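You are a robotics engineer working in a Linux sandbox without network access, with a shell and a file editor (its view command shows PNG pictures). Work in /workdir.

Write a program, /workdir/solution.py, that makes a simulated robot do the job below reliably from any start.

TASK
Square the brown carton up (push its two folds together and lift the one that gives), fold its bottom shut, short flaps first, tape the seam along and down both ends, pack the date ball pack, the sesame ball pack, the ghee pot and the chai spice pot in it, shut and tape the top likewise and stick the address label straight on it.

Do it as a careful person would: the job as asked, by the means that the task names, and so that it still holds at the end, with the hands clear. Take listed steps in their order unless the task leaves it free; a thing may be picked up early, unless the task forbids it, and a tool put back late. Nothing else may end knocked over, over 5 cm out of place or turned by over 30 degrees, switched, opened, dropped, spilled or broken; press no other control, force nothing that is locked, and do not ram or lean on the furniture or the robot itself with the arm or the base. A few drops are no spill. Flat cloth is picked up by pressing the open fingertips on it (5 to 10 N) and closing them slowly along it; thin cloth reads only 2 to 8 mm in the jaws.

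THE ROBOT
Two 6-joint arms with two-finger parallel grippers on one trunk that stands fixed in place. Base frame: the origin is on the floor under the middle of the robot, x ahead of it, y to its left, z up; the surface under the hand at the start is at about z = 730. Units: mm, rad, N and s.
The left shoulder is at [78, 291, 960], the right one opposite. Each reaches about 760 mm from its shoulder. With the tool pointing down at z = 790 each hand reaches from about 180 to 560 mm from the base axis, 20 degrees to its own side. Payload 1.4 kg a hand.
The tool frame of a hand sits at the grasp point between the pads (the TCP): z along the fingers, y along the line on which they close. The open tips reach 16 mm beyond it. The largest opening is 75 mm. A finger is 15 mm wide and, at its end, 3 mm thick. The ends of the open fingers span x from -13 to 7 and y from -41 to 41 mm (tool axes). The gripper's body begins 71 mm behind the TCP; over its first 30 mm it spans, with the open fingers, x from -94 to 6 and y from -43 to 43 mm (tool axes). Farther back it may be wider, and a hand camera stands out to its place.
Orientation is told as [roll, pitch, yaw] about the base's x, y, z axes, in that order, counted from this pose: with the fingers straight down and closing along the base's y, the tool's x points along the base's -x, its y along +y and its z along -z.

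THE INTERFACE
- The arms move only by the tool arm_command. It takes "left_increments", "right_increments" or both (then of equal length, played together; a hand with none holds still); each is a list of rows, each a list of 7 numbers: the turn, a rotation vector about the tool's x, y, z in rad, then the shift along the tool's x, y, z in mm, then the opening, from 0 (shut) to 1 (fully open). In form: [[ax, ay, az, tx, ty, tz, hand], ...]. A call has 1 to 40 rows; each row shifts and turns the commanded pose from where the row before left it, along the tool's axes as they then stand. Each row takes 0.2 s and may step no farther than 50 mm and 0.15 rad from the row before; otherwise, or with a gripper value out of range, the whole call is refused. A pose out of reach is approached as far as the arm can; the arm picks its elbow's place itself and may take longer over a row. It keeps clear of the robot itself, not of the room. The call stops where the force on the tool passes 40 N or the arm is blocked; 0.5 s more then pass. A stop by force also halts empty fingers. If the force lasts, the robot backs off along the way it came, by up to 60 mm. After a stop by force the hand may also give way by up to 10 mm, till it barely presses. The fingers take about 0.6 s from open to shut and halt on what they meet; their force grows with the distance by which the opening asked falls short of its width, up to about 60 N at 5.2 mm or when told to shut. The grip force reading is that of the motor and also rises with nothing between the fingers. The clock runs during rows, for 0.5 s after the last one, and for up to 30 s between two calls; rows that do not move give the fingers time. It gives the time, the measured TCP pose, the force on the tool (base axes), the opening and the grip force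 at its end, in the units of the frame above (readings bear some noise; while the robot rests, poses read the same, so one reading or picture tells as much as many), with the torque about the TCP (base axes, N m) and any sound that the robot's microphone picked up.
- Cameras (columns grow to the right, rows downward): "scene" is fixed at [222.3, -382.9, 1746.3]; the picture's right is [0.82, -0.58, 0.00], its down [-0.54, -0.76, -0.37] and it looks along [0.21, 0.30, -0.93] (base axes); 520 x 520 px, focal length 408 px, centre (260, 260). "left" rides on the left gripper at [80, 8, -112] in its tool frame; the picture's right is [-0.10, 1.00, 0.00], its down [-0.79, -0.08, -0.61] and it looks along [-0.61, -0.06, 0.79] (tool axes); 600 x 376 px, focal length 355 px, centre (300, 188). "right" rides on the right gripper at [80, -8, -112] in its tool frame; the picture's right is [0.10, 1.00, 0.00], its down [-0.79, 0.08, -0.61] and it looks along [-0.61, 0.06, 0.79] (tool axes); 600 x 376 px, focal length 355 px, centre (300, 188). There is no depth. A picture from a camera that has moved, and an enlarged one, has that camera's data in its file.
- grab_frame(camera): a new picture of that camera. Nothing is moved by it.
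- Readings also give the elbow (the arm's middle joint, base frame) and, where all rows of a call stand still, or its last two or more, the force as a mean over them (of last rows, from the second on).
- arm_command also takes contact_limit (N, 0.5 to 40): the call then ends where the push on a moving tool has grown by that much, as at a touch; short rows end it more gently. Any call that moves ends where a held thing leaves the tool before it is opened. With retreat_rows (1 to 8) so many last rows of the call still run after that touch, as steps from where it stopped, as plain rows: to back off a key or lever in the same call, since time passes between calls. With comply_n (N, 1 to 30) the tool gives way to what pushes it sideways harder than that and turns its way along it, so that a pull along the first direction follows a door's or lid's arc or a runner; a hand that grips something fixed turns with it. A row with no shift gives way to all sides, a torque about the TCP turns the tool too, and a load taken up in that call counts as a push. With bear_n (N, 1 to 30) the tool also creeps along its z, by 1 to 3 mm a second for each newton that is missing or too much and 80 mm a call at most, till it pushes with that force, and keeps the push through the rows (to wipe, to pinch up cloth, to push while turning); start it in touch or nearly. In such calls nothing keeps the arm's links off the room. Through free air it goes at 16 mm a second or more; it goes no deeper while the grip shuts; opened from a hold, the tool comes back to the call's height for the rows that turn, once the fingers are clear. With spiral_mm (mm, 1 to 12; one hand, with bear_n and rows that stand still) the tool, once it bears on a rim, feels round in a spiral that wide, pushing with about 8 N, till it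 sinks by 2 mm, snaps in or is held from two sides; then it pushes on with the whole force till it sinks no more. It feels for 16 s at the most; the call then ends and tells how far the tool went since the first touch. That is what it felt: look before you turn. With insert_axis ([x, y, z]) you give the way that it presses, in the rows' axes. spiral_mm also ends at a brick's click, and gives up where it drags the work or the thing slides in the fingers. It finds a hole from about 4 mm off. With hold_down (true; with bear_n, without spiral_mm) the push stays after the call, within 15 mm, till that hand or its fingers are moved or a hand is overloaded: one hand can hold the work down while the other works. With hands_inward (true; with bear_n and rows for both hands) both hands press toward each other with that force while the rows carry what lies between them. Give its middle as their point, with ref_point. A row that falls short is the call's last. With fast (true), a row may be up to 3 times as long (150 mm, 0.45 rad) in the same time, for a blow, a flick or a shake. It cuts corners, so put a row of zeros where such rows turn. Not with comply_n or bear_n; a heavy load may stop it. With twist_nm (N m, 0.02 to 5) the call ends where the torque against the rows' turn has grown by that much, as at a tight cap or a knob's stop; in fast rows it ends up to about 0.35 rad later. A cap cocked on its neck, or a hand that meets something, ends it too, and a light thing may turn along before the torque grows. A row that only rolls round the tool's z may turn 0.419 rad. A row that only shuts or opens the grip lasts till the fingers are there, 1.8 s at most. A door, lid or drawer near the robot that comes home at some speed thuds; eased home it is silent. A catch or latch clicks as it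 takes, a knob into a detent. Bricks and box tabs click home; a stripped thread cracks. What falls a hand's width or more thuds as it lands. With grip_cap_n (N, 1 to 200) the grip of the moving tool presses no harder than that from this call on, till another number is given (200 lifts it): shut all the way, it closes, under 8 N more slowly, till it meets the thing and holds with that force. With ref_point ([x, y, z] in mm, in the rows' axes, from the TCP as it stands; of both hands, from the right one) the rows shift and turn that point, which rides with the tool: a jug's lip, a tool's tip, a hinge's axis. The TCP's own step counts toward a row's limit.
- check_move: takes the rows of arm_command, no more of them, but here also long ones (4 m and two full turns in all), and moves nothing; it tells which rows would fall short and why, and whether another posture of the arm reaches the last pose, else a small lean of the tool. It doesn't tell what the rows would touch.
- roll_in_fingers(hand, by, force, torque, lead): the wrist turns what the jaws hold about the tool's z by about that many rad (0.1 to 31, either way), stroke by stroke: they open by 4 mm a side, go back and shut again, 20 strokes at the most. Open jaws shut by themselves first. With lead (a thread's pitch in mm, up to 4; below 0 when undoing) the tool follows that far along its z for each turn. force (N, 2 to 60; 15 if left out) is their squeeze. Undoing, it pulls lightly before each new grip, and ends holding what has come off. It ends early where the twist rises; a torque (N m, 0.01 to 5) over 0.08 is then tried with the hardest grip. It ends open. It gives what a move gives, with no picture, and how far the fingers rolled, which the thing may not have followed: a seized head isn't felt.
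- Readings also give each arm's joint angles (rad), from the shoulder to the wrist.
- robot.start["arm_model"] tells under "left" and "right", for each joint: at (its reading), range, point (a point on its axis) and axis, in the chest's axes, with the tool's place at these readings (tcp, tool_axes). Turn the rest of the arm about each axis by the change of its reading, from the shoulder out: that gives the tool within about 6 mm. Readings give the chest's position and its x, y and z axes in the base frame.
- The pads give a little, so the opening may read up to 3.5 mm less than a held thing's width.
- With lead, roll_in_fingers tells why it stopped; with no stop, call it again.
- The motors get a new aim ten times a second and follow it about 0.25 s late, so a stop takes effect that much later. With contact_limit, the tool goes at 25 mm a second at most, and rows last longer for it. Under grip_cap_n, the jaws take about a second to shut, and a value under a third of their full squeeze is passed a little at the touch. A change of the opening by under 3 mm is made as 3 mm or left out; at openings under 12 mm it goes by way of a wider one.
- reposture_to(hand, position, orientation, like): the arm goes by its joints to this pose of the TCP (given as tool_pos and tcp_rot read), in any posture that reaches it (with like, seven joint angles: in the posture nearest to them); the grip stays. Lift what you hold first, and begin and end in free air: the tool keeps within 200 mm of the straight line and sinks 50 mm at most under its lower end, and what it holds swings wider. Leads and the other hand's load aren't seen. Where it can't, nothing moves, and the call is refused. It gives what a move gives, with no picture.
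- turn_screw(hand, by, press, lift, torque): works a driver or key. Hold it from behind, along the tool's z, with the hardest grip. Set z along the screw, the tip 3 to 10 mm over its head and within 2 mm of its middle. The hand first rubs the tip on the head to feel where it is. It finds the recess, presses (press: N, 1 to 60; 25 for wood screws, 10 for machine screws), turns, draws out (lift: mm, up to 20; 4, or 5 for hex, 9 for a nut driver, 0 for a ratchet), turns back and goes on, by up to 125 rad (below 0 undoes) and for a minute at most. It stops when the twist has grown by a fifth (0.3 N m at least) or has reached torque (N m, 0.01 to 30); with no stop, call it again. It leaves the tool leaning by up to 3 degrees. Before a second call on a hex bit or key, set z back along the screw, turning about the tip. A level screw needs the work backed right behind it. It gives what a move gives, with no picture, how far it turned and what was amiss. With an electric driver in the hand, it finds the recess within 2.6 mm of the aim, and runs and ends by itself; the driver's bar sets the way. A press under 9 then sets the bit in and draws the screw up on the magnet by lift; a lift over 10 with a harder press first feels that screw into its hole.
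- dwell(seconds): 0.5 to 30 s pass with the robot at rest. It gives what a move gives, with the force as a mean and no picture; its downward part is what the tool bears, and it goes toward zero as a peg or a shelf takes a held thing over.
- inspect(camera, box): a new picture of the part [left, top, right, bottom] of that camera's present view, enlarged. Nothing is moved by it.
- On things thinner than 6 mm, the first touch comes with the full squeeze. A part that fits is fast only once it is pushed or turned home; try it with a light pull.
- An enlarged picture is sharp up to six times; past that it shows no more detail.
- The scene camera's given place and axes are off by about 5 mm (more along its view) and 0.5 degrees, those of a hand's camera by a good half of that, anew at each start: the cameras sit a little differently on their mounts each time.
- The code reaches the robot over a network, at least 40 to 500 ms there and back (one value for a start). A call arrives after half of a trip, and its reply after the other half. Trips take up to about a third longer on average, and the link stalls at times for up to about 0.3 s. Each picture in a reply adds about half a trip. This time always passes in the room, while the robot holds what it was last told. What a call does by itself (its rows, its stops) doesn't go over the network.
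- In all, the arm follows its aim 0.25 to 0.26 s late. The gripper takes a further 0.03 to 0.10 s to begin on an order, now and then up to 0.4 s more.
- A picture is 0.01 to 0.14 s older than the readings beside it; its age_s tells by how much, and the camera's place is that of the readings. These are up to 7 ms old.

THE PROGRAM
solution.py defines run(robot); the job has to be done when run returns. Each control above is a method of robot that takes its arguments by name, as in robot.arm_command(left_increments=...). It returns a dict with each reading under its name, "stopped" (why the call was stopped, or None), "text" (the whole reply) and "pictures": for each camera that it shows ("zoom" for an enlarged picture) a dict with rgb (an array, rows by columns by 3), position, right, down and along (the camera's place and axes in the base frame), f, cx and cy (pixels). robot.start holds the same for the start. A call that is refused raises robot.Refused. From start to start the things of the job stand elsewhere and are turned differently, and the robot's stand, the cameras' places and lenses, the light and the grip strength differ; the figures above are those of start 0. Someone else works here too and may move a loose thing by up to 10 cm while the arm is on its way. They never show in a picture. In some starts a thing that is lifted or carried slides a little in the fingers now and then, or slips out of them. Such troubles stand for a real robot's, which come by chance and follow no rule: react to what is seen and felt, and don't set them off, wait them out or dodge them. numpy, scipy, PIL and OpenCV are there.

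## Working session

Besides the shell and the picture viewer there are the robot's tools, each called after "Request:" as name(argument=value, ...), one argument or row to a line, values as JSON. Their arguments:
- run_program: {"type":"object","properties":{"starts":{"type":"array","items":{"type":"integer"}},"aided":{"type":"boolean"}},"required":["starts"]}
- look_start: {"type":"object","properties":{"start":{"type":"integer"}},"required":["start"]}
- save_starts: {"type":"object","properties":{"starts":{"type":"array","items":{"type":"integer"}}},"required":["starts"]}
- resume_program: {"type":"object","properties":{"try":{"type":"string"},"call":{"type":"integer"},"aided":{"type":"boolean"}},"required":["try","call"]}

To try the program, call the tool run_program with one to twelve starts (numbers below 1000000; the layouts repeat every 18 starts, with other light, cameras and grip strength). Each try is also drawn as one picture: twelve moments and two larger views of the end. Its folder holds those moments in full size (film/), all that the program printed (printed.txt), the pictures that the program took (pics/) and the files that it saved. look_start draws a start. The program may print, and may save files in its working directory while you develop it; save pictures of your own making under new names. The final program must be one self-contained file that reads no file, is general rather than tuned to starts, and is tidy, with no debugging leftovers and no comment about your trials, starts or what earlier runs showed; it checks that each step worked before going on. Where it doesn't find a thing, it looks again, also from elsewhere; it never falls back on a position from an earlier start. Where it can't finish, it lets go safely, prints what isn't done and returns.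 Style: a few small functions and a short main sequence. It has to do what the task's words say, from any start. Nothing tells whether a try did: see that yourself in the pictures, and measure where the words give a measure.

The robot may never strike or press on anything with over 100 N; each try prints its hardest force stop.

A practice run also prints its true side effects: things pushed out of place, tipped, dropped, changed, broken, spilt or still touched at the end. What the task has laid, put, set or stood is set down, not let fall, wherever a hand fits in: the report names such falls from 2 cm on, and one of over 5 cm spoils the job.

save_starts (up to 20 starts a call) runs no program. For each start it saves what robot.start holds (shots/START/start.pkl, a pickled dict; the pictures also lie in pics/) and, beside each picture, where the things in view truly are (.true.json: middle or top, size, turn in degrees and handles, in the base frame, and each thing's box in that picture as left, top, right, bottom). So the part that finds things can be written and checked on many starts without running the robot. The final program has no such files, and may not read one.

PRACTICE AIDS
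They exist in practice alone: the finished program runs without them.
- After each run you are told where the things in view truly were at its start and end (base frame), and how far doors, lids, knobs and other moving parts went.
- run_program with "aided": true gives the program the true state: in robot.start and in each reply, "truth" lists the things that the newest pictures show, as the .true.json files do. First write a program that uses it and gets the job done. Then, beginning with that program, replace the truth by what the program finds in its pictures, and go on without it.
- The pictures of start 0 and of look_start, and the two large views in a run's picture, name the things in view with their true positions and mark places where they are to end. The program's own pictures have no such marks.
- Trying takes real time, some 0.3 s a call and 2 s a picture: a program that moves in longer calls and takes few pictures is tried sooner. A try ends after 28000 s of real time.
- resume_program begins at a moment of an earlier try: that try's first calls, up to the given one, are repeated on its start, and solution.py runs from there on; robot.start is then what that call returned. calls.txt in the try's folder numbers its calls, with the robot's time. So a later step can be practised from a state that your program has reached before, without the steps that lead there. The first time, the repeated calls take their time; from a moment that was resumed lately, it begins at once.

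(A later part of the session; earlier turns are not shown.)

```bash
cd /workdir && cat src/e_look.py src/f_square.py
```

```text
# ---------------------------------------------------------------- looking

def viewpoints(bot, arm, marks, normals, count):
    """Poses as unlike each other as can be, from which the hand's camera sees some of the marks."""
    rng = np.random.default_rng(0)
    p, R = rng.uniform((220, -600, 850), (560, 350, 1060), (24000, 3)), rng.choice(TURNS, 24000)
    at, axes = arm.camera(p - R @ arm.point, R)
    rays = marks - at[:, None]
    x, y, z = np.moveaxis(rays @ axes, -1, 0)
    seen = (abs(x) < .7 * z) & (-.42 * z < y) & (y < abs(x) * .5 - .2 * z) & (z < 620) & (dot(unit(rays), normals) < -.5)
    good = (seen.sum(1) >= 5) & (arm.margin(p, R) > .15)
    good[good] = arm.slack(R[good], p[good], bot.boxes(), others=bot.other(arm) + [0, 0, 0, 25]) > 30
    if not good.any():
        raise Failed(f'the {arm.hand} camera cannot be brought to see')
    p, R, seen = p[good], R[good], seen[good]
    traits = np.column_stack([solve(arm.side, p - R @ arm.point, R) * [2, 2, 2, 1, 1, .6], seen @ marks / seen.sum(1)[:, None] / 300])
    chosen = [seen.sum(1).argmax()]
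    while len(chosen) < count:
        chosen.append((cdist(traits, traits[chosen]).min(1) * np.minimum(seen.sum(1), 12) ** .3).argmax())
    tour = [chosen.pop(0)]
    while chosen:
        tour.append(chosen.pop(cdist(traits[tour[-1:], :6], traits[chosen, :6]).argmin()))
    return zip(p[tour], R[tour])


def glance(bot, shapes, arms, reach, turn):
    """Fit the shapes that a thing may have to new pictures, with the arms where they are. True if it is found."""
    name = shapes[0].name
    covered = [b for other in ('leaflet', 'label') if other in bot.things and name not in (other, 'carton') for b in bot.things[other].boxes()]
    bot.views = [bot.scene_view(np.vstack([shape.corners() for shape in shapes]), np.max(reach) + 15, covered), *map(bot.hand_view, arms)]
    pose, _, sure, shape = max(((*fit(bot.views, shape, reach, turn or shape.turn), shape) for shape in shapes), key=lambda found: found[1])
    if sure > 1:
        shape.pose, bot.things[name] = pose, shape
    return sure > 1


def locate(bot, *shapes, arms=(), reach=110, turn=None):
    """Find a thing near where it was; else with the arms out of the way; else with a hand's camera, further off."""
    thing, wide = shapes[0], np.maximum(reach, 190)
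    if glance(bot, shapes, arms, reach, turn):
        return bot.things[thing.name]
    bot.park()
    if glance(bot, shapes, (), wide, turn):
        return bot.things[thing.name]
    arm = bot.left if thing.centre[1] > -100 else bot.right
    marks = thing.centre + np.column_stack([*grid(*[np.linspace(-100, 100, 5)] * 2), np.zeros(25)])
    for p, R in viewpoints(bot, arm, marks, EZ, 5):
        bot.travel(arm, p, R, 1)
        if glance(bot, shapes, [arm], wide, turn):
            return bot.things[thing.name]
    raise Failed(f'the {thing.name} is not to be seen')


def approach(bot, thing, plan):
    """Bring the hands to the start of a plan, made anew whenever the thing turns out to have been moved."""
    for _ in range(4):
        plans, before = plan(), thing.pose
        bot.start(plans)
        locate(bot, thing, arms=plans)
        turn = Rz((thing.pose[3] - before[3] + 90) % 180 - 90)
        if norm(thing.centre - before[:3]) < 12 and turn[0, 0] > .99 and all(norm(arm.goal[0] - ways[0]['p']) < 1 for arm, ways in plans.items()):
            for way in itertools.chain(*plans.values()):
                way['p'], way['R'] = thing.centre + turn @ (way['p'] - before[:3]), turn @ way['R']
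            return plans
    raise Failed(f'the {thing.name} does not stay in its place')


def flap_angle(views, carton, kind, side):
    """The angle at which a flap of the end that is being shut is seen."""
    angles, scores = np.arange(-8, 124, 2), []
    for angle in angles:
        judge = Judge(views, [plate_face(carton.plate(1, kind, side, angle))], carton.plates({(1, kind, side): angle}), carton.pose, 3)
        scores.append(judge.scores(carton.pose[None])[0])
    return angles[np.argmax(scores)]


# ---------------------------------------------------------------- calibration

def lens_rays(view, pixels):
    return np.concatenate([(pixels - view.middle) / view.f, np.ones_like(pixels[..., :1])], -1)


class Print:
    """A printed flat face as the scene camera saw it, to be found again by the hands' cameras."""

    def __init__(self, view, corners):
        self.view, self.centre, self.corners = view, corners.mean(0), corners
        a, b = corners[0] - corners[3], corners[0] - corners[1]
        self.normal = unit(np.cross(a, b))
        self.normal *= np.sign(self.normal @ (view.position - self.centre))
        pitch = min(max(norm(a), norm(b)) / 220, 1)
        x, y = np.meshgrid(*(np.arange(-norm(side) / 2 - 90, norm(side) / 2 + 90, pitch) for side in (a, b)))
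        self.points = self.centre + x[..., None] * unit(a) + y[..., None] * unit(b)
        inside = (abs(x) < norm(a) / 2 - 6 * pitch) & (abs(y) < norm(b) / 2 - 6 * pitch)
        self.image, free = self.flatten(view)
        mask = cv2.erode(free, np.ones((21, 21))) * inside
        self.keys = cv2.SIFT_create().detectAndCompute(self.image, mask)
        corners = cv2.goodFeaturesToTrack(self.image, 80, .02, 14, mask=mask)
        self.spots = np.zeros((0, 2), int) if corners is None else corners[:, 0].astype(int)

    def flatten(self, view):
        return view.sample(cv2.cvtColor(view.picture['rgb'], cv2.COLOR_RGB2GRAY), self.points), view.sample(view.free, self.points)

    def match(self, view):
        """Rays of the scene camera and of this view to the same spots of the print; None if it is not in view."""
        image, free = self.flatten(view)
        keys = cv2.SIFT_create().detectAndCompute(image, free)
        if min(len(keys[0]), len(self.keys[0])) < 8:
            return None
        pairs = np.float32([(self.keys[0][a.queryIdx].pt, keys[0][a.trainIdx].pt) for a, b in
                            cv2.BFMatcher().knnMatch(self.keys[1], keys[1], 2) if a.distance < .85 * b.distance])
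        warp, agree = cv2.findHomography(pairs[:, 0], pairs[:, 1], cv2.RANSAC, 3) if len(pairs) >= 8 else (None, None)
        if warp is None or agree.sum() < 7:
            return None
        pixels = cv2.warpPerspective(np.float32(view.project(self.points)), warp, image.shape[::-1], borderValue=(-9, -9),
                                     flags=cv2.INTER_LINEAR | cv2.WARP_INVERSE_MAP)
        image = cv2.remap(cv2.cvtColor(view.picture['rgb'], cv2.COLOR_RGB2GRAY), pixels, None, cv2.INTER_CUBIC)
        mine, its = (blur(np.log(np.float32(i) + 8), 1.3) - blur(np.log(np.float32(i) + 8), 5) for i in (self.image, image))
        pairs = []
        for x, y in self.spots:
            alike = cv2.matchTemplate(its[y - 19:y + 20, x - 19:x + 20], mine[y - 13:y + 14, x - 13:x + 14], cv2.TM_CCOEFF_NORMED)
            _, best, _, (i, j) = cv2.minMaxLoc(alike)
            if best > .8 and 0 < i < 12 and 0 < j < 12:
                dx, dy = ((c - a) / (4 * b - 2 * a - 2 * c + 1e-9) for a, b, c in (alike[j, i - 1:i + 2], alike[j - 1:j + 2, i]))
                at = (x + i - 6 + dx, y + j - 6 + dy)
                pairs.append((self.view.project(self.points[y, x]), [cv2.getRectSubPix(c, (1, 1), at)[0, 0] for c in cv2.split(pixels)]))
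        pairs = np.float32(pairs)
        agree = cv2.findHomography(pairs[:, 0], pairs[:, 1], cv2.RANSAC, 1)[1] if len(pairs) >= 10 else None
        if agree is None or agree.sum() < 10:
            return None
        pairs = pairs[agree[:, 0] > 0]
        pairs = pairs[np.linspace(0, len(pairs) - 1, 12).astype(int)]
        return lens_rays(self.view, pairs[:, 0]), lens_rays(view, pairs[:, 1])


ARM_SPREAD = np.r_[[.05] * 6, [12] * 3, [.017] * 2, [3] * 3, [.007] * 3]
SCENE_SPREAD = np.r_[[6] * 3, [.01] * 3]
LEAFLET_SPREAD = 15, .03, .005


def adjust(bot, prints, matches):
    """Fit the errors of both arms and of the scene camera to the matches. Returns the typical miss in pixels."""
    spread = np.r_[SCENE_SPREAD, ARM_SPREAD, ARM_SPREAD, LEAFLET_SPREAD]

    def misses(x):
        bot.scene_error, bot.left.errors, bot.right.errors, sheet = np.split(x * spread, (6, 23, 40))
        eye, axes = bot.scene_camera(bot.scene)
        centres, normals = np.array([(p.centre, p.normal) for p in prints]).transpose(1, 0, 2)
        centres[0] += sheet[0] * EX
        normals[0] = rot([0, sheet[2], sheet[1]]) @ normals[0]
        found = []
        for arm in bot.arms:
            q, k, far, near = map(np.array, zip(*matches[arm]))
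            rays = far @ axes.T
            points = eye + rays * (dot(centres[k] - eye, normals[k])[:, None] / dot(rays, normals[k, None]))[..., None]
            at, turn = arm.camera(*arm.tool(q))
            local = (points - at[:, None]) @ turn
            found.append(355 * (local / local[..., 2:] - near)[..., :2].reshape(len(q), -1))
        return np.sqrt((np.vstack(found) ** 2).mean(1, keepdims=True)), np.vstack(found)

    x = np.zeros(len(spread))
    for doubt in (60, 15, 4, 1.5, 1.5):
        weights = .5 / (1 + (misses(x)[0] / doubt) ** 2)
        x = least_squares(lambda x: np.append(weights * misses(x)[1], x), x, max_nfev=4).x
    return np.median(misses(x)[0])


def calibrate(bot):
    """Show the leaflet, the label and the packs to the hands' cameras, and work out where the hands truly are."""
    tops = [bot.things[name].corners()[-4:] for name in ('leaflet', 'label', *GOODS[:2])]
    prints = [Print(bot.scene_view(corners, 30), corners) for corners in tops]
    marks = [(p.centre + a * (p.corners[0] - p.corners[3]) + b * (p.corners[0] - p.corners[1]), p.normal) for p in prints
             for a in np.linspace(-.36, .36, 5) for b in (np.linspace(-.36, .33, 4) if p is prints[0] else [0])]
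    matches = {arm: [] for arm in bot.arms}
    for arm in bot.arms:
        arm.grip = 0
        for p, R in viewpoints(bot, arm, *map(np.array, zip(*marks)), 14):
            bot.travel(arm, p, R)
            view = bot.hand_view(arm)
            matches[arm] += [(arm.q, k, *rays) for k, rays in enumerate(p.match(view) for p in prints) if rays]
        bot.park(arm)
    if min(map(len, matches.values())) < 6 or adjust(bot, prints, matches) > 2:
        raise Failed('the cameras do not agree')
    for arm in bot.arms:
        arm.goal = arm.pose()


GOODS = 'date ball pack', 'sesame ball pack', 'ghee pot', 'chai spice pot'


def survey(bot):
    """Find everything roughly, calibrate on it, and then find it closely."""
    bot.room.update(low=box((600, 0, 780), (760, 1400, 90)), high=box((760, -330, 870), (400, 560, 280)))
    bot.park()
    for thing in (leaflet(), address_label(), ball_pack(GOODS[0], 'purple'), ball_pack(GOODS[1], 'orange')):
        locate(bot, thing, reach=(300, 500))
    del bot.room['high']
    bot.room['low'] = box((600, 0, 760), (800, 1400, 60))
    calibrate(bot)
    for thing in bot.things.values():
        locate(bot, thing, reach=28, turn=5)
    packs = np.mean([bot.things[name].centre[:2] for name in GOODS[:2]], 0)
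    for thing, near, reach in ((flat_carton(), (420, -230), 190), (tape_gun(), (420, -550), 190), (order_board(), packs, 110),
                               (pot(GOODS[2], 'cream', 42, .07), packs, 230), (pot(GOODS[3], 'green', 38, .04), packs, 230)):
        thing.pose[:2] = near
        locate(bot, thing, reach=reach)
    del bot.room['low']
    bot.gun_home = bot.things['tape gun'].pose


# ---------------------------------------------------------------- squaring and turning the carton

LYING = Rx(-90)              # the bottom flaps point at the robot
PINCH = 5


def finger(side, opening):
    return TIP + [0, side * (opening / 2 + 1.5), 0]


def orient_pair(plans, steady=3):
    """Orient two hands that work at the same time, each out of the other's way."""
    first, second = plans
    for way, mate in zip(plans[first], plans[second]):
        home = unit(unit((shoulder(second.side) - mate['p']) * [1, 1, 0]) + EZ)
        way['others'] = [(*(mate['p'] + d * home), d / 4 - 15) for d in (30, 70, 120, 180)]
    for arm, other in ((first, second), (second, first), (first, second)):
        orient(arm, plans[arm], steady=steady)
        for way, mate in zip(plans[other], plans[arm]):
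            way['others'] = arm.room(mate['p'], mate['R'], mate['force'], mate.get('grip'))
    return plans


def squaring_ways(bot):
    """The left hand stands on the table and backs one fold. The right one presses the other toward it and leads it up and over.

    Each bears with a corner of a fingertip at the very height of its crease; higher or lower, the push holds the carton shut."""
    carton, (left, right) = bot.carton, bot.arms
    along, boxes, first = -carton.axes[:, 1], bot.boxes('carton', 'table'), carton.angle
    fold = np.append(carton.centre[:2], TABLE + 4) - 192 * along
    left.use([3, -6, 16])
    right.use([3, -20, 16])
    stops = [(19, 90, first, 0, 0), (19, 8, first, 0, 0), (12, 0, first, 0, 0), (4, 0, first, 0, 0), (0, 0, first, 1, 0), (0, 0, first, 6, 0)]
    stops += [(0, 0, *stop) for stop in ((8, 11, .3), (8, 25, .3), (10, 11, .5), (20, 11, 1.5), (32, 11, 2), (45, 9, 2), (58, 8, 2.5),
                                         (75, 10, 2), (86, 12, 2), *((a, 10, 1.5) for a in (95, 105, 115, 125, 130))) if stop[0] > first]
    stops += [(0, 0, *stop) for stop in ((120, 6, .8), (110, 5, .5), (100, 4, 0), (90, 3, 0))]
    plans, leans = {left: [], right: []}, np.arange(0, 31, 5)
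    for off, height, angle, press, lift in stops:
        at, spoke = fold + height * EZ, arc(angle, along, EZ)
        force = lift * arc(angle, EZ, -along) - press * spoke
        for arm, p, push, tilt in ((left, at, -.8 * (force @ along) * along - 16 * (height == 0) * EZ, -20),
                                   (right, at + (220 + off) * along + 150 * spoke + .4 * EZ, force, np.interp(angle, (35, 75), (20, 0)))):
            plans[arm].append(dict(p=p, force=push, bear=along * (press > 0), grip=(40 if arm is right else 6) / 75, boxes=boxes, angle=angle,
                                   cost=abs(leans - 5) / 30, turns=carton.axes @ Rx(tilt) @ Ry(-leans) @ DOWN))
    del plans[left][-9:]
    for arm, ways in plans.items():
        orient(arm, ways, steady=30)
    return plans


def feel_table(bot, plans):
    """Touch the table beside each fold, and correct the heights of the plans by it."""
    bot.follow({arm: ways[1:2] for arm, ways in plans.items()}, 2)
    bot.move({arm: [dict(p=ways[1]['p'] - (10, 17)[arm is bot.right] * EZ, force=-4 * EZ, grip=ways[1]['grip'] * (1, 1.4)[arm is bot.right])]
              for arm, ways in plans.items()}, 3)
    for arm, ways in plans.items():
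        tcp, R = arm.tool()
        lowest = min((tcp + R @ (x, y * (arm.opening / 2 + 3), 16))[2] for x in (-9, 3) for y in (1, -1))
        for way in ways:
            way['p'] = way['p'] + np.clip(lowest - TABLE, -12, 12) * EZ
    bot.move({arm: ways[1 + (arm is bot.left):][:1] for arm, ways in plans.items()}, 5)


def lead_fold(bot, plans, step=5):
    """Go on while the fold stays in the right hand's fingers."""
    if not bot.move(plans, step) or norm(bot.right.pose()[0] - bot.right.goal[0]) > 45:
        raise Failed('the fold slips from the fingers')
    return norm(bot.right.pose()[0] - bot.left.pose()[0])


def push_open(bot, higher):
    left, right = bot.arms
    plans = approach(bot, bot.carton, lambda: squaring_ways(bot))
    flat, along = bot.carton.angle == FLAT, -bot.carton.axes[:, 1]
    feel_table(bot, plans if flat else {left: plans[left]})
    for way in plans[right][:8]:
        way['p'] = way['p'] + higher * EZ
    bot.follow({right: plans[right][1 + flat:5]}, .7, 4)

    def go(first, last, step=5):
        return lead_fold(bot, {arm: ways[first:last] for arm, ways in plans.items()}, step)
    done = 5
    if flat:
        span, done = go(5, 7), 11
        go(7, 9, 25)
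        if go(9, done) > span - 5:
            bot.move({arm: [ways[k] for k in (9, 6, 4, 2)] for arm, ways in plans.items()}, 5)
            raise Failed('the fold does not give')
    for k in range(done, len(plans[left])):
        go(k, k + 1)
    bot.go(left, 6, p=left.goal[0] - 15 * along + 12 * EZ, force=0)
    bot.go(left, p=left.goal[0] - 45 * along + 110 * EZ)
    bot.park(left)
    for way in plans[right][-9:]:
        lead_fold(bot, {right: [way]})
    bot.go(right, 3, p=right.goal[0] + 25 * EZ + 15 * along, force=0)


def square(bot):
    """Creases spring back, so the carton is led far beyond square; where it does not stay so, again."""
    for higher in (0, 1.5, -1.5, 0, 3):
        try:
            push_open(bot, higher)
        except Failed as trouble:
            print('Squaring:', trouble)
        withdraw(bot)
        shapes = [Tube(angle) for angle in (FLAT, *range(14, 95, 8))]
        for shape in shapes:
            shape.pose = bot.carton.pose
        carton = locate(bot, *shapes, reach=70, turn=20)
        if carton.angle > 75:
            middle = carton.centre + carton.axes @ (75 * EY + 76 * arc(carton.angle, -EY, EZ))
            bot.things['carton'] = Carton([*middle[:2], TABLE + 79, carton.pose[3] + 90], LYING)
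            return
    raise Failed('the carton does not stay square')


def best_spot(bot, half, yaws, cost):
    """The pose (x, y, yaw) that leaves room around a carton of this half size and suits the left hand."""
    x, y, yaw = grid(range(360, 500, 10), range(-330, -95, 10), yaws)
    centres = np.column_stack([x, y, TABLE + 0 * x])
    rim = samples([(rectangle(0 * EZ, half[0] * EX, half[1] * EY), None)], 40)[0] @ Rz(yaw).transpose(0, 2, 1) + centres[:, None]
    tight = sum(np.maximum(-gaps(np.dstack([rim + h * EZ, r + 0 * rim[..., 0]]), bot.boxes('carton', 'table')).min(1), 0)
                for h, r in ((6, 15), (70, 35)))
    best = np.argmin(norm(centres - shoulder(1), axis=1) + 1.5 * np.maximum(405 - x, 0) + 8 * tight + cost(centres, yaw))
    return x[best], y[best], yaw[best]


def pinch_ways(bot, stops, room):
    """A fingertip's corner on each end wall, so that the carton can swing between them. Stops: (middle, yaw, force)."""
    stops = [(*stops[0][:2], 0, 28), (*stops[0][:2], 0, 6), *((*stop, 0) for stop in stops), (*stops[-1][:2], 0, 26)]
    plans, flush, head_on = {}, np.maximum(.2 - abs(TURNS[:, 0, :2]).min(1), 0), np.maximum(abs(TURNS[:, 0, 2]) - .6, 0)
    for arm in bot.arms:
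        arm.use(TIP)
        plans[arm] = []
        for middle, yaw, force, off in stops:
            out = arm.side * Rz(yaw)[:, 0]
            plans[arm].append(dict(p=middle + (114 + off) * out, force=-force * out, bear=out * (force > 0), grip=0, out=out,
                                   axes=Rz(yaw), turns=Rz(yaw) @ TURNS, cost=10 * flush + 3 * head_on,
                                   boxes=bot.boxes('carton') + [box(middle, (220, *room), Rz(yaw))]))
    for way in itertools.chain(*orient_pair(plans, steady=40).values()):
        way['p'] = way['p'] + way['R'] @ (np.sign(way['out'] @ way['R']) * [6, 3, 0])
    return plans


def lead(bot, stops, room):
    """Pinch the carton and lead it through the stops that a function of its pose gives."""
    plans = approach(bot, bot.carton, lambda: pinch_ways(bot, stops(bot.carton), room))
    bot.follow({arm: ways[1:2] for arm, ways in plans.items()}, 1.5)
    gain, spans = 1, []
    for pair in list(zip(*plans.values()))[2:-1]:
        held = bot.move({arm: [dict(way, force=gain * way['force'])] for arm, way in zip(plans, pair)}, 6)
        spans.append(norm(bot.left.pose()[0] - bot.right.pose()[0]))
        if not held or spans[-1] < spans[0] - 10:
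            break
        torque, lever = np.vstack([arm.effort(-way['out']) for arm, way in zip(plans, pair)]).T
        gain = np.clip(gain + .6 * (1 - torque @ lever / (lever @ lever) / norm(pair[0]['force'])), .6, 1.5)
    for off in (1, 26):
        bot.move({arm: [dict(p=way['p'] + off * way['out'], force=0)] for arm, way in zip(plans, pair)}, 6)


def between(a, b, count):
    return [(pose[:3], pose[3], PINCH) for pose in np.linspace(a, b, count)]


def drag(bot, x, y, yaw, room=(160, 260)):
    """Slide the carton over the table."""
    carton = bot.carton
    goal = np.array([x, y, carton.pose[2], yaw])
    lead(bot, lambda _: between(carton.pose, goal, 3 + int(abs(yaw - carton.pose[3]) / 12)), room)
    carton.pose = goal
    bot.park()
    locate(bot, carton, reach=50, turn=15)


def lay_ready(bot):
    """Bring the lying carton to where both hands can work on it."""
    drag(bot, *best_spot(bot, (114, 126), range(85, 126, 8), lambda centres, yaw: abs(yaw - 110)), room=(255, 160))


def stand_up(bot):
    """Lift the lying carton near its bottom end, so that it hangs bottom up, and stand it where it is to be taped."""
    x, y, yaw = bot.station

    def stops(carton):
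        start = np.append(carton.at(0, 0, 28), carton.pose[3])
        high, over = start + [*(-15 * carton.axes[:2, 2]), 110, 0], np.array([x, y, TABLE + 184, yaw])
        return between(start, high, 5) + between(high, over, 4)[1:] + [(np.array([x, y, TABLE + z]), yaw, 4) for z in (166, 153)]
    lead(bot, stops, (290, 290))
    bot.carton.pose, bot.carton.stance = np.array([x, y, TABLE + 126, yaw]), np.eye(3)
    bot.park()
    locate(bot, bot.carton, reach=50, turn=20)


def turn_over(bot):
    """Lift the carton below and beside its middle: its shut end swings down."""
    x, y, yaw = bot.station

    def stops(carton):
        start, side = np.append(carton.at(0, -16, -36), carton.pose[3]), Rz(yaw)[:, 1]
        edge = np.array([x, y, TABLE]) - 78 * side
        landing = [edge + 130 * arc(a, EZ, side) + h * EZ for a, h in ((8, 22), (12, -1), (24, -2), (36, -2), (46, -2))]
        high = start + [0, 0, 78, 0]
        return between(start, high, 5) + between(high, np.r_[landing[0][:2], high[2], yaw], 3)[1:] + [(p, yaw, PINCH) for p in landing]
    lead(bot, stops, (290, 290))
    bot.things['carton'] = carton = Carton([x, y, TABLE + 52, yaw], np.eye(3))
    carton.angles.update({flap: 90. for flap in carton.angles if flap[0] < 0})
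    bot.park()
    locate(bot, carton, reach=60, turn=20)


def straighten(bot):
    """Bring the standing carton back to its station if it has strayed."""
    for _ in range(2):
        miss = np.subtract(bot.station, bot.carton.pose[[0, 1, 3]])
        if norm(miss[:2]) > 18 or abs(miss[2]) > 4:
            drag(bot, *(bot.station + np.clip(miss, -3, 3)))
```

```bash
cd /workdir && cat src/g_fold.py src/h_gun.py
```

```text
# ---------------------------------------------------------------- folding

def flap_way(bot, kind, side, angle, radius, force=0, shift=0, off=5, grip=0, both=False):
    """A fingertip on a flap's outer face."""
    carton = bot.carton
    crease, along, normal = carton.flap(kind, side, angle)
    folded = {(1, kind, s): angle for s in ((1, -1) if both else (side,))}
    return dict(p=carton.centre + crease + radius * along + shift * carton.axes[:, 1 - kind] + off * normal,
                force=-force * normal, grip=grip, boxes=bot.boxes('carton') + carton.boxes(folded))


def straddle(carton, side, tilts, lean=0):
    """Tool axes whose fingers close across the carton, the +y finger toward one long wall."""
    return carton.axes @ Rz(90 - 90 * side) @ Rx(-lean) @ Ry(-np.array(tilts)) @ DOWN


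def back_off(bot, *arms, by=50):
    bot.relax(*arms)
    bot.move({arm: [dict(p=arm.goal[0] - by * arm.goal[1][:, 2])] for arm in arms}, 15)


def withdraw(bot):
    """Take the hands off whatever they touch, and park."""
    for arm in bot.arms:
        arm.goal = arm.pose()
    back_off(bot, *(arm for arm in bot.arms if arm.goal[0][2] < 950), by=40)
    bot.park()


def crease_short_flap(bot, pusher):
    """Bend a short flap in while the other hand pins the lying carton. Between the long flaps it keeps the carton square."""
    carton, holder = bot.carton, bot.right if pusher is bot.left else bot.left

    def plan():
        for arm in bot.arms:
            arm.use(TIP)
        tilt, yaw = grid(range(0, 43, 6), range(-180, 180, 15))
        top, turns = carton.at(45 * holder.side, -79, 0), Rz(yaw) @ Ry(-tilt) @ DOWN
        pin = [dict(p=top + h * EZ, force=-f * EZ, bear=EZ * (f > 0), grip=.7, boxes=bot.boxes(), turns=turns,
                    cost=tilt / 25) for h, f in ((45, 0), (5, 0), (0, 8), (0, 18))]
        orient(holder, pin, steady=50)
        others = holder.room(pin[-1]['p'], pin[-1]['R'], pin[-1]['force'], .7)
        push = [dict(flap_way(bot, SHORT, pusher.side, a, 55, min(2.3 * i, 4.5), 20, 4 if i else 25), others=others)
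                for i, a in enumerate((0, 0, 12, 24, 36, 48, 60, 72))]
        orient(pusher, push)
        return {holder: pin, pusher: push}
    plans = approach(bot, carton, plan)
    bot.follow({holder: plans[holder][1:]})
    pin, along = plans[holder][-1], pusher.side * carton.axes[:, 0]
    bot.follow({pusher: plans[pusher][1:], holder: [dict(p=pin['p'] + 6 * along, force=pin['force'] - .4 * (way['force'] @ along) * along, bear=EZ)
                                                    for way in plans[pusher][1:]]})
    bot.relax(pusher)
    bot.move({pusher: [dict(way, force=0) for way in plans[pusher][-2::-1]]}, 15)
    back_off(bot, holder)
    carton.angles[1, SHORT, pusher.side] = 36
    bot.park()


def fold_short_flaps(bot):
    """Fold both at once; a crease springs back, so they go far beyond level."""
    carton = bot.carton

    def plan():
        plans, start = {}, max(min(carton.angles[1, SHORT, side] for side in (1, -1)) - 8, 0)
        for arm, end in ((bot.left, 100), (bot.right, 160)):
            arm.use(TIP)
            angles = [start, start, *np.linspace(start + 6, 98, 8), *np.linspace(98, end, 5)[1:]]
            plans[arm] = [flap_way(bot, SHORT, arm.side, a, 55, min(2 * i, 4.5), off=5 if i else 24, both=True)
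                          for i, a in enumerate(angles)]
        return orient_pair(plans)
    plans = approach(bot, carton, plan)
    bot.follow({arm: ways[1:] for arm, ways in plans.items()})
    bot.relax(*plans)
    bot.move({arm: [dict(way, force=0) for way in ways[:4:-1]] for arm, ways in plans.items()}, 12)
    back_off(bot, *plans)
    carton.angles.update({(1, SHORT, 1): 56, (1, SHORT, -1): 92})


LONG_ANGLES = 0, 0, 8, 18, 30, 45, 60, 75, 88


def fold_near_flap(bot):
    """The left hand holds its short flap down and backs the far wall, while the right one folds the near long flap."""
    carton, (left, right) = bot.carton, bot.arms

    def plan():
        left.use(finger(-1, 62))
        brace = [dict(flap_way(bot, SHORT, 1, a, 35, f, -15, off, 62 / 75), boxes=bot.boxes('carton'))
                 for a, f, off in ((60, 0, 30), (60, 0, 30), (65, 1, 4), (85, 3, 3), (102, 5, 3))]
        orient(left, brace, straddle(carton, -1, range(30, 65, 5)))
        for way, back in zip(brace, (75, 0)):
            way['p'] = way['p'] - back * way['R'][:, 2] - 8 * carton.axes[:, 1]
        return {left: brace}
    bot.park(right)
    brace, across = approach(bot, carton, plan)[left], carton.axes[:, 1]
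    bot.follow({left: brace[1:]})
    carton.angles[1, SHORT, 1] = 100
    right.use(finger(-1, 66))
    near = [dict(flap_way(bot, LONG, 1, a, 57, min(3 * i, 7), 62, 4 if i else 22, 66 / 75), others=bot.other(right))
            for i, a in enumerate(LONG_ANGLES)]
    orient(right, near, straddle(carton, 1, range(-30, 45, 5), 20))
    bot.start({right: near})
    bot.follow({right: near[1:], left: [dict(force=brace[-1]['force'] - (way['force'] @ across) * across) for way in near[1:]]})
    carton.angles[1, LONG, 1] = 88


def fold_far_flap(bot):
    """The right hand holds the near flap down and backs the near wall, while the left one folds the far long flap."""
    carton, (left, right) = bot.carton, bot.arms
    across = carton.axes[:, 1]
    right.trim = np.zeros(6)
    for radius in (50, 43, 36):
        right.use(finger(-1, radius + 8))
        bot.go(right, 4, **flap_way(bot, LONG, 1, 90, radius, 11, 62, 2, (radius + 8) / 75))
    bot.relax(left)
    bot.go(left, p=left.goal[0] - 95 * left.goal[1][:, 2] - 6 * across)
    carton.angles[1, SHORT, 1] = 88
    left.use(TIP)
    far = [flap_way(bot, LONG, -1, a, 60, min(2.6 * i, 7.5), 62, 5 if i else 24) for i, a in enumerate(LONG_ANGLES)]
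    brace = [dict(force=-11 * EZ - (way['force'] @ across) * across, bear=EZ) for way in far]
    for way, mate in zip(far, brace):
        way['others'] = right.room(*right.goal, mate['force'])
    orient(left, far)
    bot.start({left: far})
    bot.follow({left: far[1:], right: brace[1:]})
    bot.relax(left, right)
    bot.move({arm: [dict(p=arm.goal[0] + 65 * EZ - 30 * arm.side * across)] for arm in bot.arms}, 10)
    carton.angles.update({(1, LONG, side): 46 for side in (1, -1)})


# ---------------------------------------------------------------- picking and placing

def hold(arm, thing, at, turn):
    """Note that the TCP holds a thing at this point of it, with these axes."""
    balls = thing.balls()
    arm.grasp = at, turn
    arm.held = np.column_stack([(balls[:, :3] - at) @ turn, balls[:, 3]])
    arm.mass, arm.centre = thing.mass, (thing.heavy - at) @ turn


def let_go(arm):
    arm.mass, arm.held = 0, np.zeros((0, 4))


BUTT, ROLL, ROLLER = np.array([[-143, -16.5, 0], [35.5, 8.5, 0], [141.5, -50.5, 0]])
FOREHAND = np.array([-52, -16.5, -2]), Ry(-45) @ DOWN
BACKHAND = np.array([-44, -16.5, -2]), Ry(-14) @ Rz(180) @ DOWN


def pick_gun(bot, at, turn):
    right, gun = bot.right, bot.things['tape gun']
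    right.use(np.zeros(3))
    ways = approach(bot, gun, lambda: {right: [dict(p=gun.centre + gun.axes @ at + h * EZ, R=gun.axes @ turn, grip=55 / 75)
                                               for h in (75, 25, 0)]})[right]
    bot.follow({right: ways[1:]}, 1.5, 12)
    bot.go(right, grip=0)
    if not 17 < right.opening < 26:
        raise Failed('the tape gun is not in the fingers')
    del bot.things[gun.name]
    hold(right, gun, at, turn)
    right.force, right.trim = 9.81 * gun.mass * -EZ, np.zeros(6)
    bot.go(right, 10, p=ways[-1]['p'] + 30 * EZ, force=0)
    bot.go(right, p=ways[-1]['p'] + 90 * EZ)
    return gun


def place_gun(bot, gun, pose):
    right, (at, turn) = bot.right, bot.right.grasp
    gun.pose = pose
    p = gun.centre + gun.axes @ at
    right.use(np.zeros(3))
    bot.travel(right, p + 70 * EZ, gun.axes @ turn)
    bot.follow({right: [dict(p=p + 12 * EZ)]}, 1.5, 12)
    bot.go(right, 4, p=p - 2 * EZ)
    let_go(right)
    bot.go(right, 4)
    bot.go(right, grip=55 / 75)
    bot.go(right, 15, p=p + 80 * EZ)
    bot.things[gun.name] = gun


def clear_gun(bot):
    """Make room for the right hand beside the flat carton."""
    gun = bot.things['tape gun']
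    lack = 72 - gaps(np.append(gun.centre + gun.axes @ ROLL, 55), bot.carton.boxes())
    if lack > 14:
        place_gun(bot, pick_gun(bot, *FOREHAND), gun.pose - lack * np.append(bot.carton.axes[:, 1], 0))


def turn_gun(bot):
    """The wrist cannot take the gun backhand as it lies; lay it anew where it can."""
    right, gun = bot.right, bot.things['tape gun']
    right.use(np.zeros(3))
    dx, dy, yaw = grid(range(-80, 21, 20), range(-20, 131, 20), range(20, 90, 5))
    axes = Rz(yaw)
    centres = gun.centre + gun.axes @ ROLL + np.column_stack([dx, dy, 0 * dx]) - axes @ ROLL
    cost = np.hypot(dx, dy) / 150 + yaw / 100
    for at, turn in (FOREHAND, BACKHAND):
        hold(right, gun, at, turn)
        for h in (0, 90):
            p, R = centres + axes @ at + h * EZ, axes @ turn
            cost += risk(right.margin(p, R), right.slack(R, p, bot.boxes(gun.name, 'table')) - 25 - 50 * (h == 0))
    let_go(right)
    place_gun(bot, pick_gun(bot, *FOREHAND), np.append(centres[cost.argmin()], yaw[cost.argmin()]))


def return_gun(bot):
    place_gun(bot, pick_gun(bot, *FOREHAND), bot.gun_home)


# ---------------------------------------------------------------- taping

LEG = 48
TAPE_IN = ((-160, -LEG, 184), (-134, -LEG, 184), (-126, -LEG, 184, (2, 0)), *((-126, z, 184, (5, 0)) for z in (-LEG, -28, -8)),
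           (-126, 6, 182, (.5, 0)), (-122, 18, 178), (-102, 17, 172), (-102, 12, 172, (0, -2)),
           *((x, 12, 170, (0, -8)) for x in (-102, -75, -45, -20)))
TAPE_OUT = (*((x, 12, 165 - x / 4, (0, -7)) for x in (10, 40, 70, 102)), (104, 12, 140, (0, -1)), (118, 16, 136), (132, 10, 130),
            (132, -8, 126), (126, -8, 124, (-2, 0)), *((126, z, 124, (-4.5, 0)) for z in (-8, -28, -LEG)),
            (126, -LEG, 124, (-1, 0)), (140, -LEG, 124))
TAPE_OFF = (165, 5 - LEG, 128), (195, 20 - LEG, 132), (220, 45 - LEG, 136)


def gun_way(centre, axes, x, z, pitch, push=(0, 0)):
    """The roller's axle over the seam: x from the carton's middle, z from its top; the push along both."""
    force = axes @ [push[0], 0, push[1]]
    return dict(p=centre + axes @ [x, 0, HALF_HEIGHT + z], R=axes @ frame(arc(pitch, EZ, -EX), EY) @ BACKHAND[1],
                force=force, bear=force / max(norm(push), 1e-9))


def choose_station(bot):
    """Where the carton is to stand: the gun must get round it, and the left hand into it."""
    right = bot.right
    hold(right, bot.things['tape gun'], *BACKHAND)
    right.use((ROLLER - BACKHAND[0]) @ BACKHAND[1])

    def cost(centres, yaw):
        total = 2 * np.maximum(heading((shoulder(1) - centres).T) + 3 - yaw, 0) ** 2 + abs(yaw - 130)
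        for stop, z in itertools.product((TAPE_IN[0], TAPE_IN[3], TAPE_IN[10], TAPE_OUT[3], TAPE_OUT[11]), (52, 126)):
            way = gun_way(centres + z * EZ, Rz(yaw), *stop)
            total += 15 * risk(right.margin(way['p'], way['R'], way['force']),
                               right.slack(way['R'], way['p'], bot.boxes('carton', 'tape gun', 'table')))
        return total
    bot.station = np.array(best_spot(bot, (114, 79), range(120, 143, 2), cost))
    let_go(right)


def hold_flaps(bot, others):
    """Press both long flaps shut with the left hand's open fingers."""
    carton, left = bot.carton, bot.left
    left.use(TIP)
    ways = [dict(p=carton.at(60, 0, HALF_HEIGHT + h), force=-f * EZ, bear=EZ * (f > 0), grip=g / 75, boxes=bot.boxes('carton'), others=others)
            for h, f, g in ((70, 0, 75), (40, 1, 75), (25, 6, 66), (12, 12, 54), (0, 18, 46))]
    orient(left, ways, straddle(carton, -1, range(20, 70, 5)), 50)
    return {left: ways}


def press_top(bot, others):
    """Hold the carton down with the left hand's shut fingers, beside the seam."""
    carton, left = bot.carton, bot.left
    x, y, k = grid((25, 60), (-62,), range(len(TURNS)))
    way = dict(p=carton.centre + np.column_stack([x, y, HALF_HEIGHT + 1 + 0 * x]) @ carton.axes.T, turns=TURNS[k.astype(int)],
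               force=-13 * EZ, bear=EZ, grip=0, boxes=bot.boxes(), others=others)
    orient(left, [way])
    bot.travel(left, way['p'] + 25 * EZ, way['R'], 0)
    bot.follow({left: [dict(p=way['p'] + 4 * EZ), dict(way, force=-6 * EZ), way]})


def tape_seam(bot):
    """Up the right end, along the seam and down the left end; then draw the gun off, which cuts the tape."""
    carton, (left, right) = bot.carton, bot.arms
    bot.park(left)
    gun = pick_gun(bot, *BACKHAND)
    right.use((ROLLER - right.grasp[0]) @ right.grasp[1])

    def ways(stops):
        return [gun_way(carton.centre, carton.axes, *stop) for stop in stops]

    def swept(stops):
        return np.vstack([balls for way in ways(stops) for balls in (
            right.room(way['p'], way['R'], way['force']), [*(way['p'] + way['R'] @ BACKHAND[1].T @ (BUTT - ROLLER)), 45])])
    bot.follow({left: approach(bot, carton, lambda: hold_flaps(bot, swept(TAPE_IN[-2:])))[left][1:]})
    carton.angles.update({(1, kind, side): 90 for kind in (SHORT, LONG) for side in (1, -1)})
    bot.heard = []
    bot.start({right: ways(TAPE_IN)})
    bot.follow({right: ways(TAPE_IN)}, 3, 5)
    back_off(bot, left, by=80)
    press_top(bot, swept(TAPE_OUT[1::2]))
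    bot.follow({right: ways(TAPE_OUT)}, 3, 5)
    back_off(bot, left)
    bot.park(left)
    bot.follow({right: ways(TAPE_OFF)}, 5)
    place_gun(bot, gun, gun.pose)
    bot.park(right)
```

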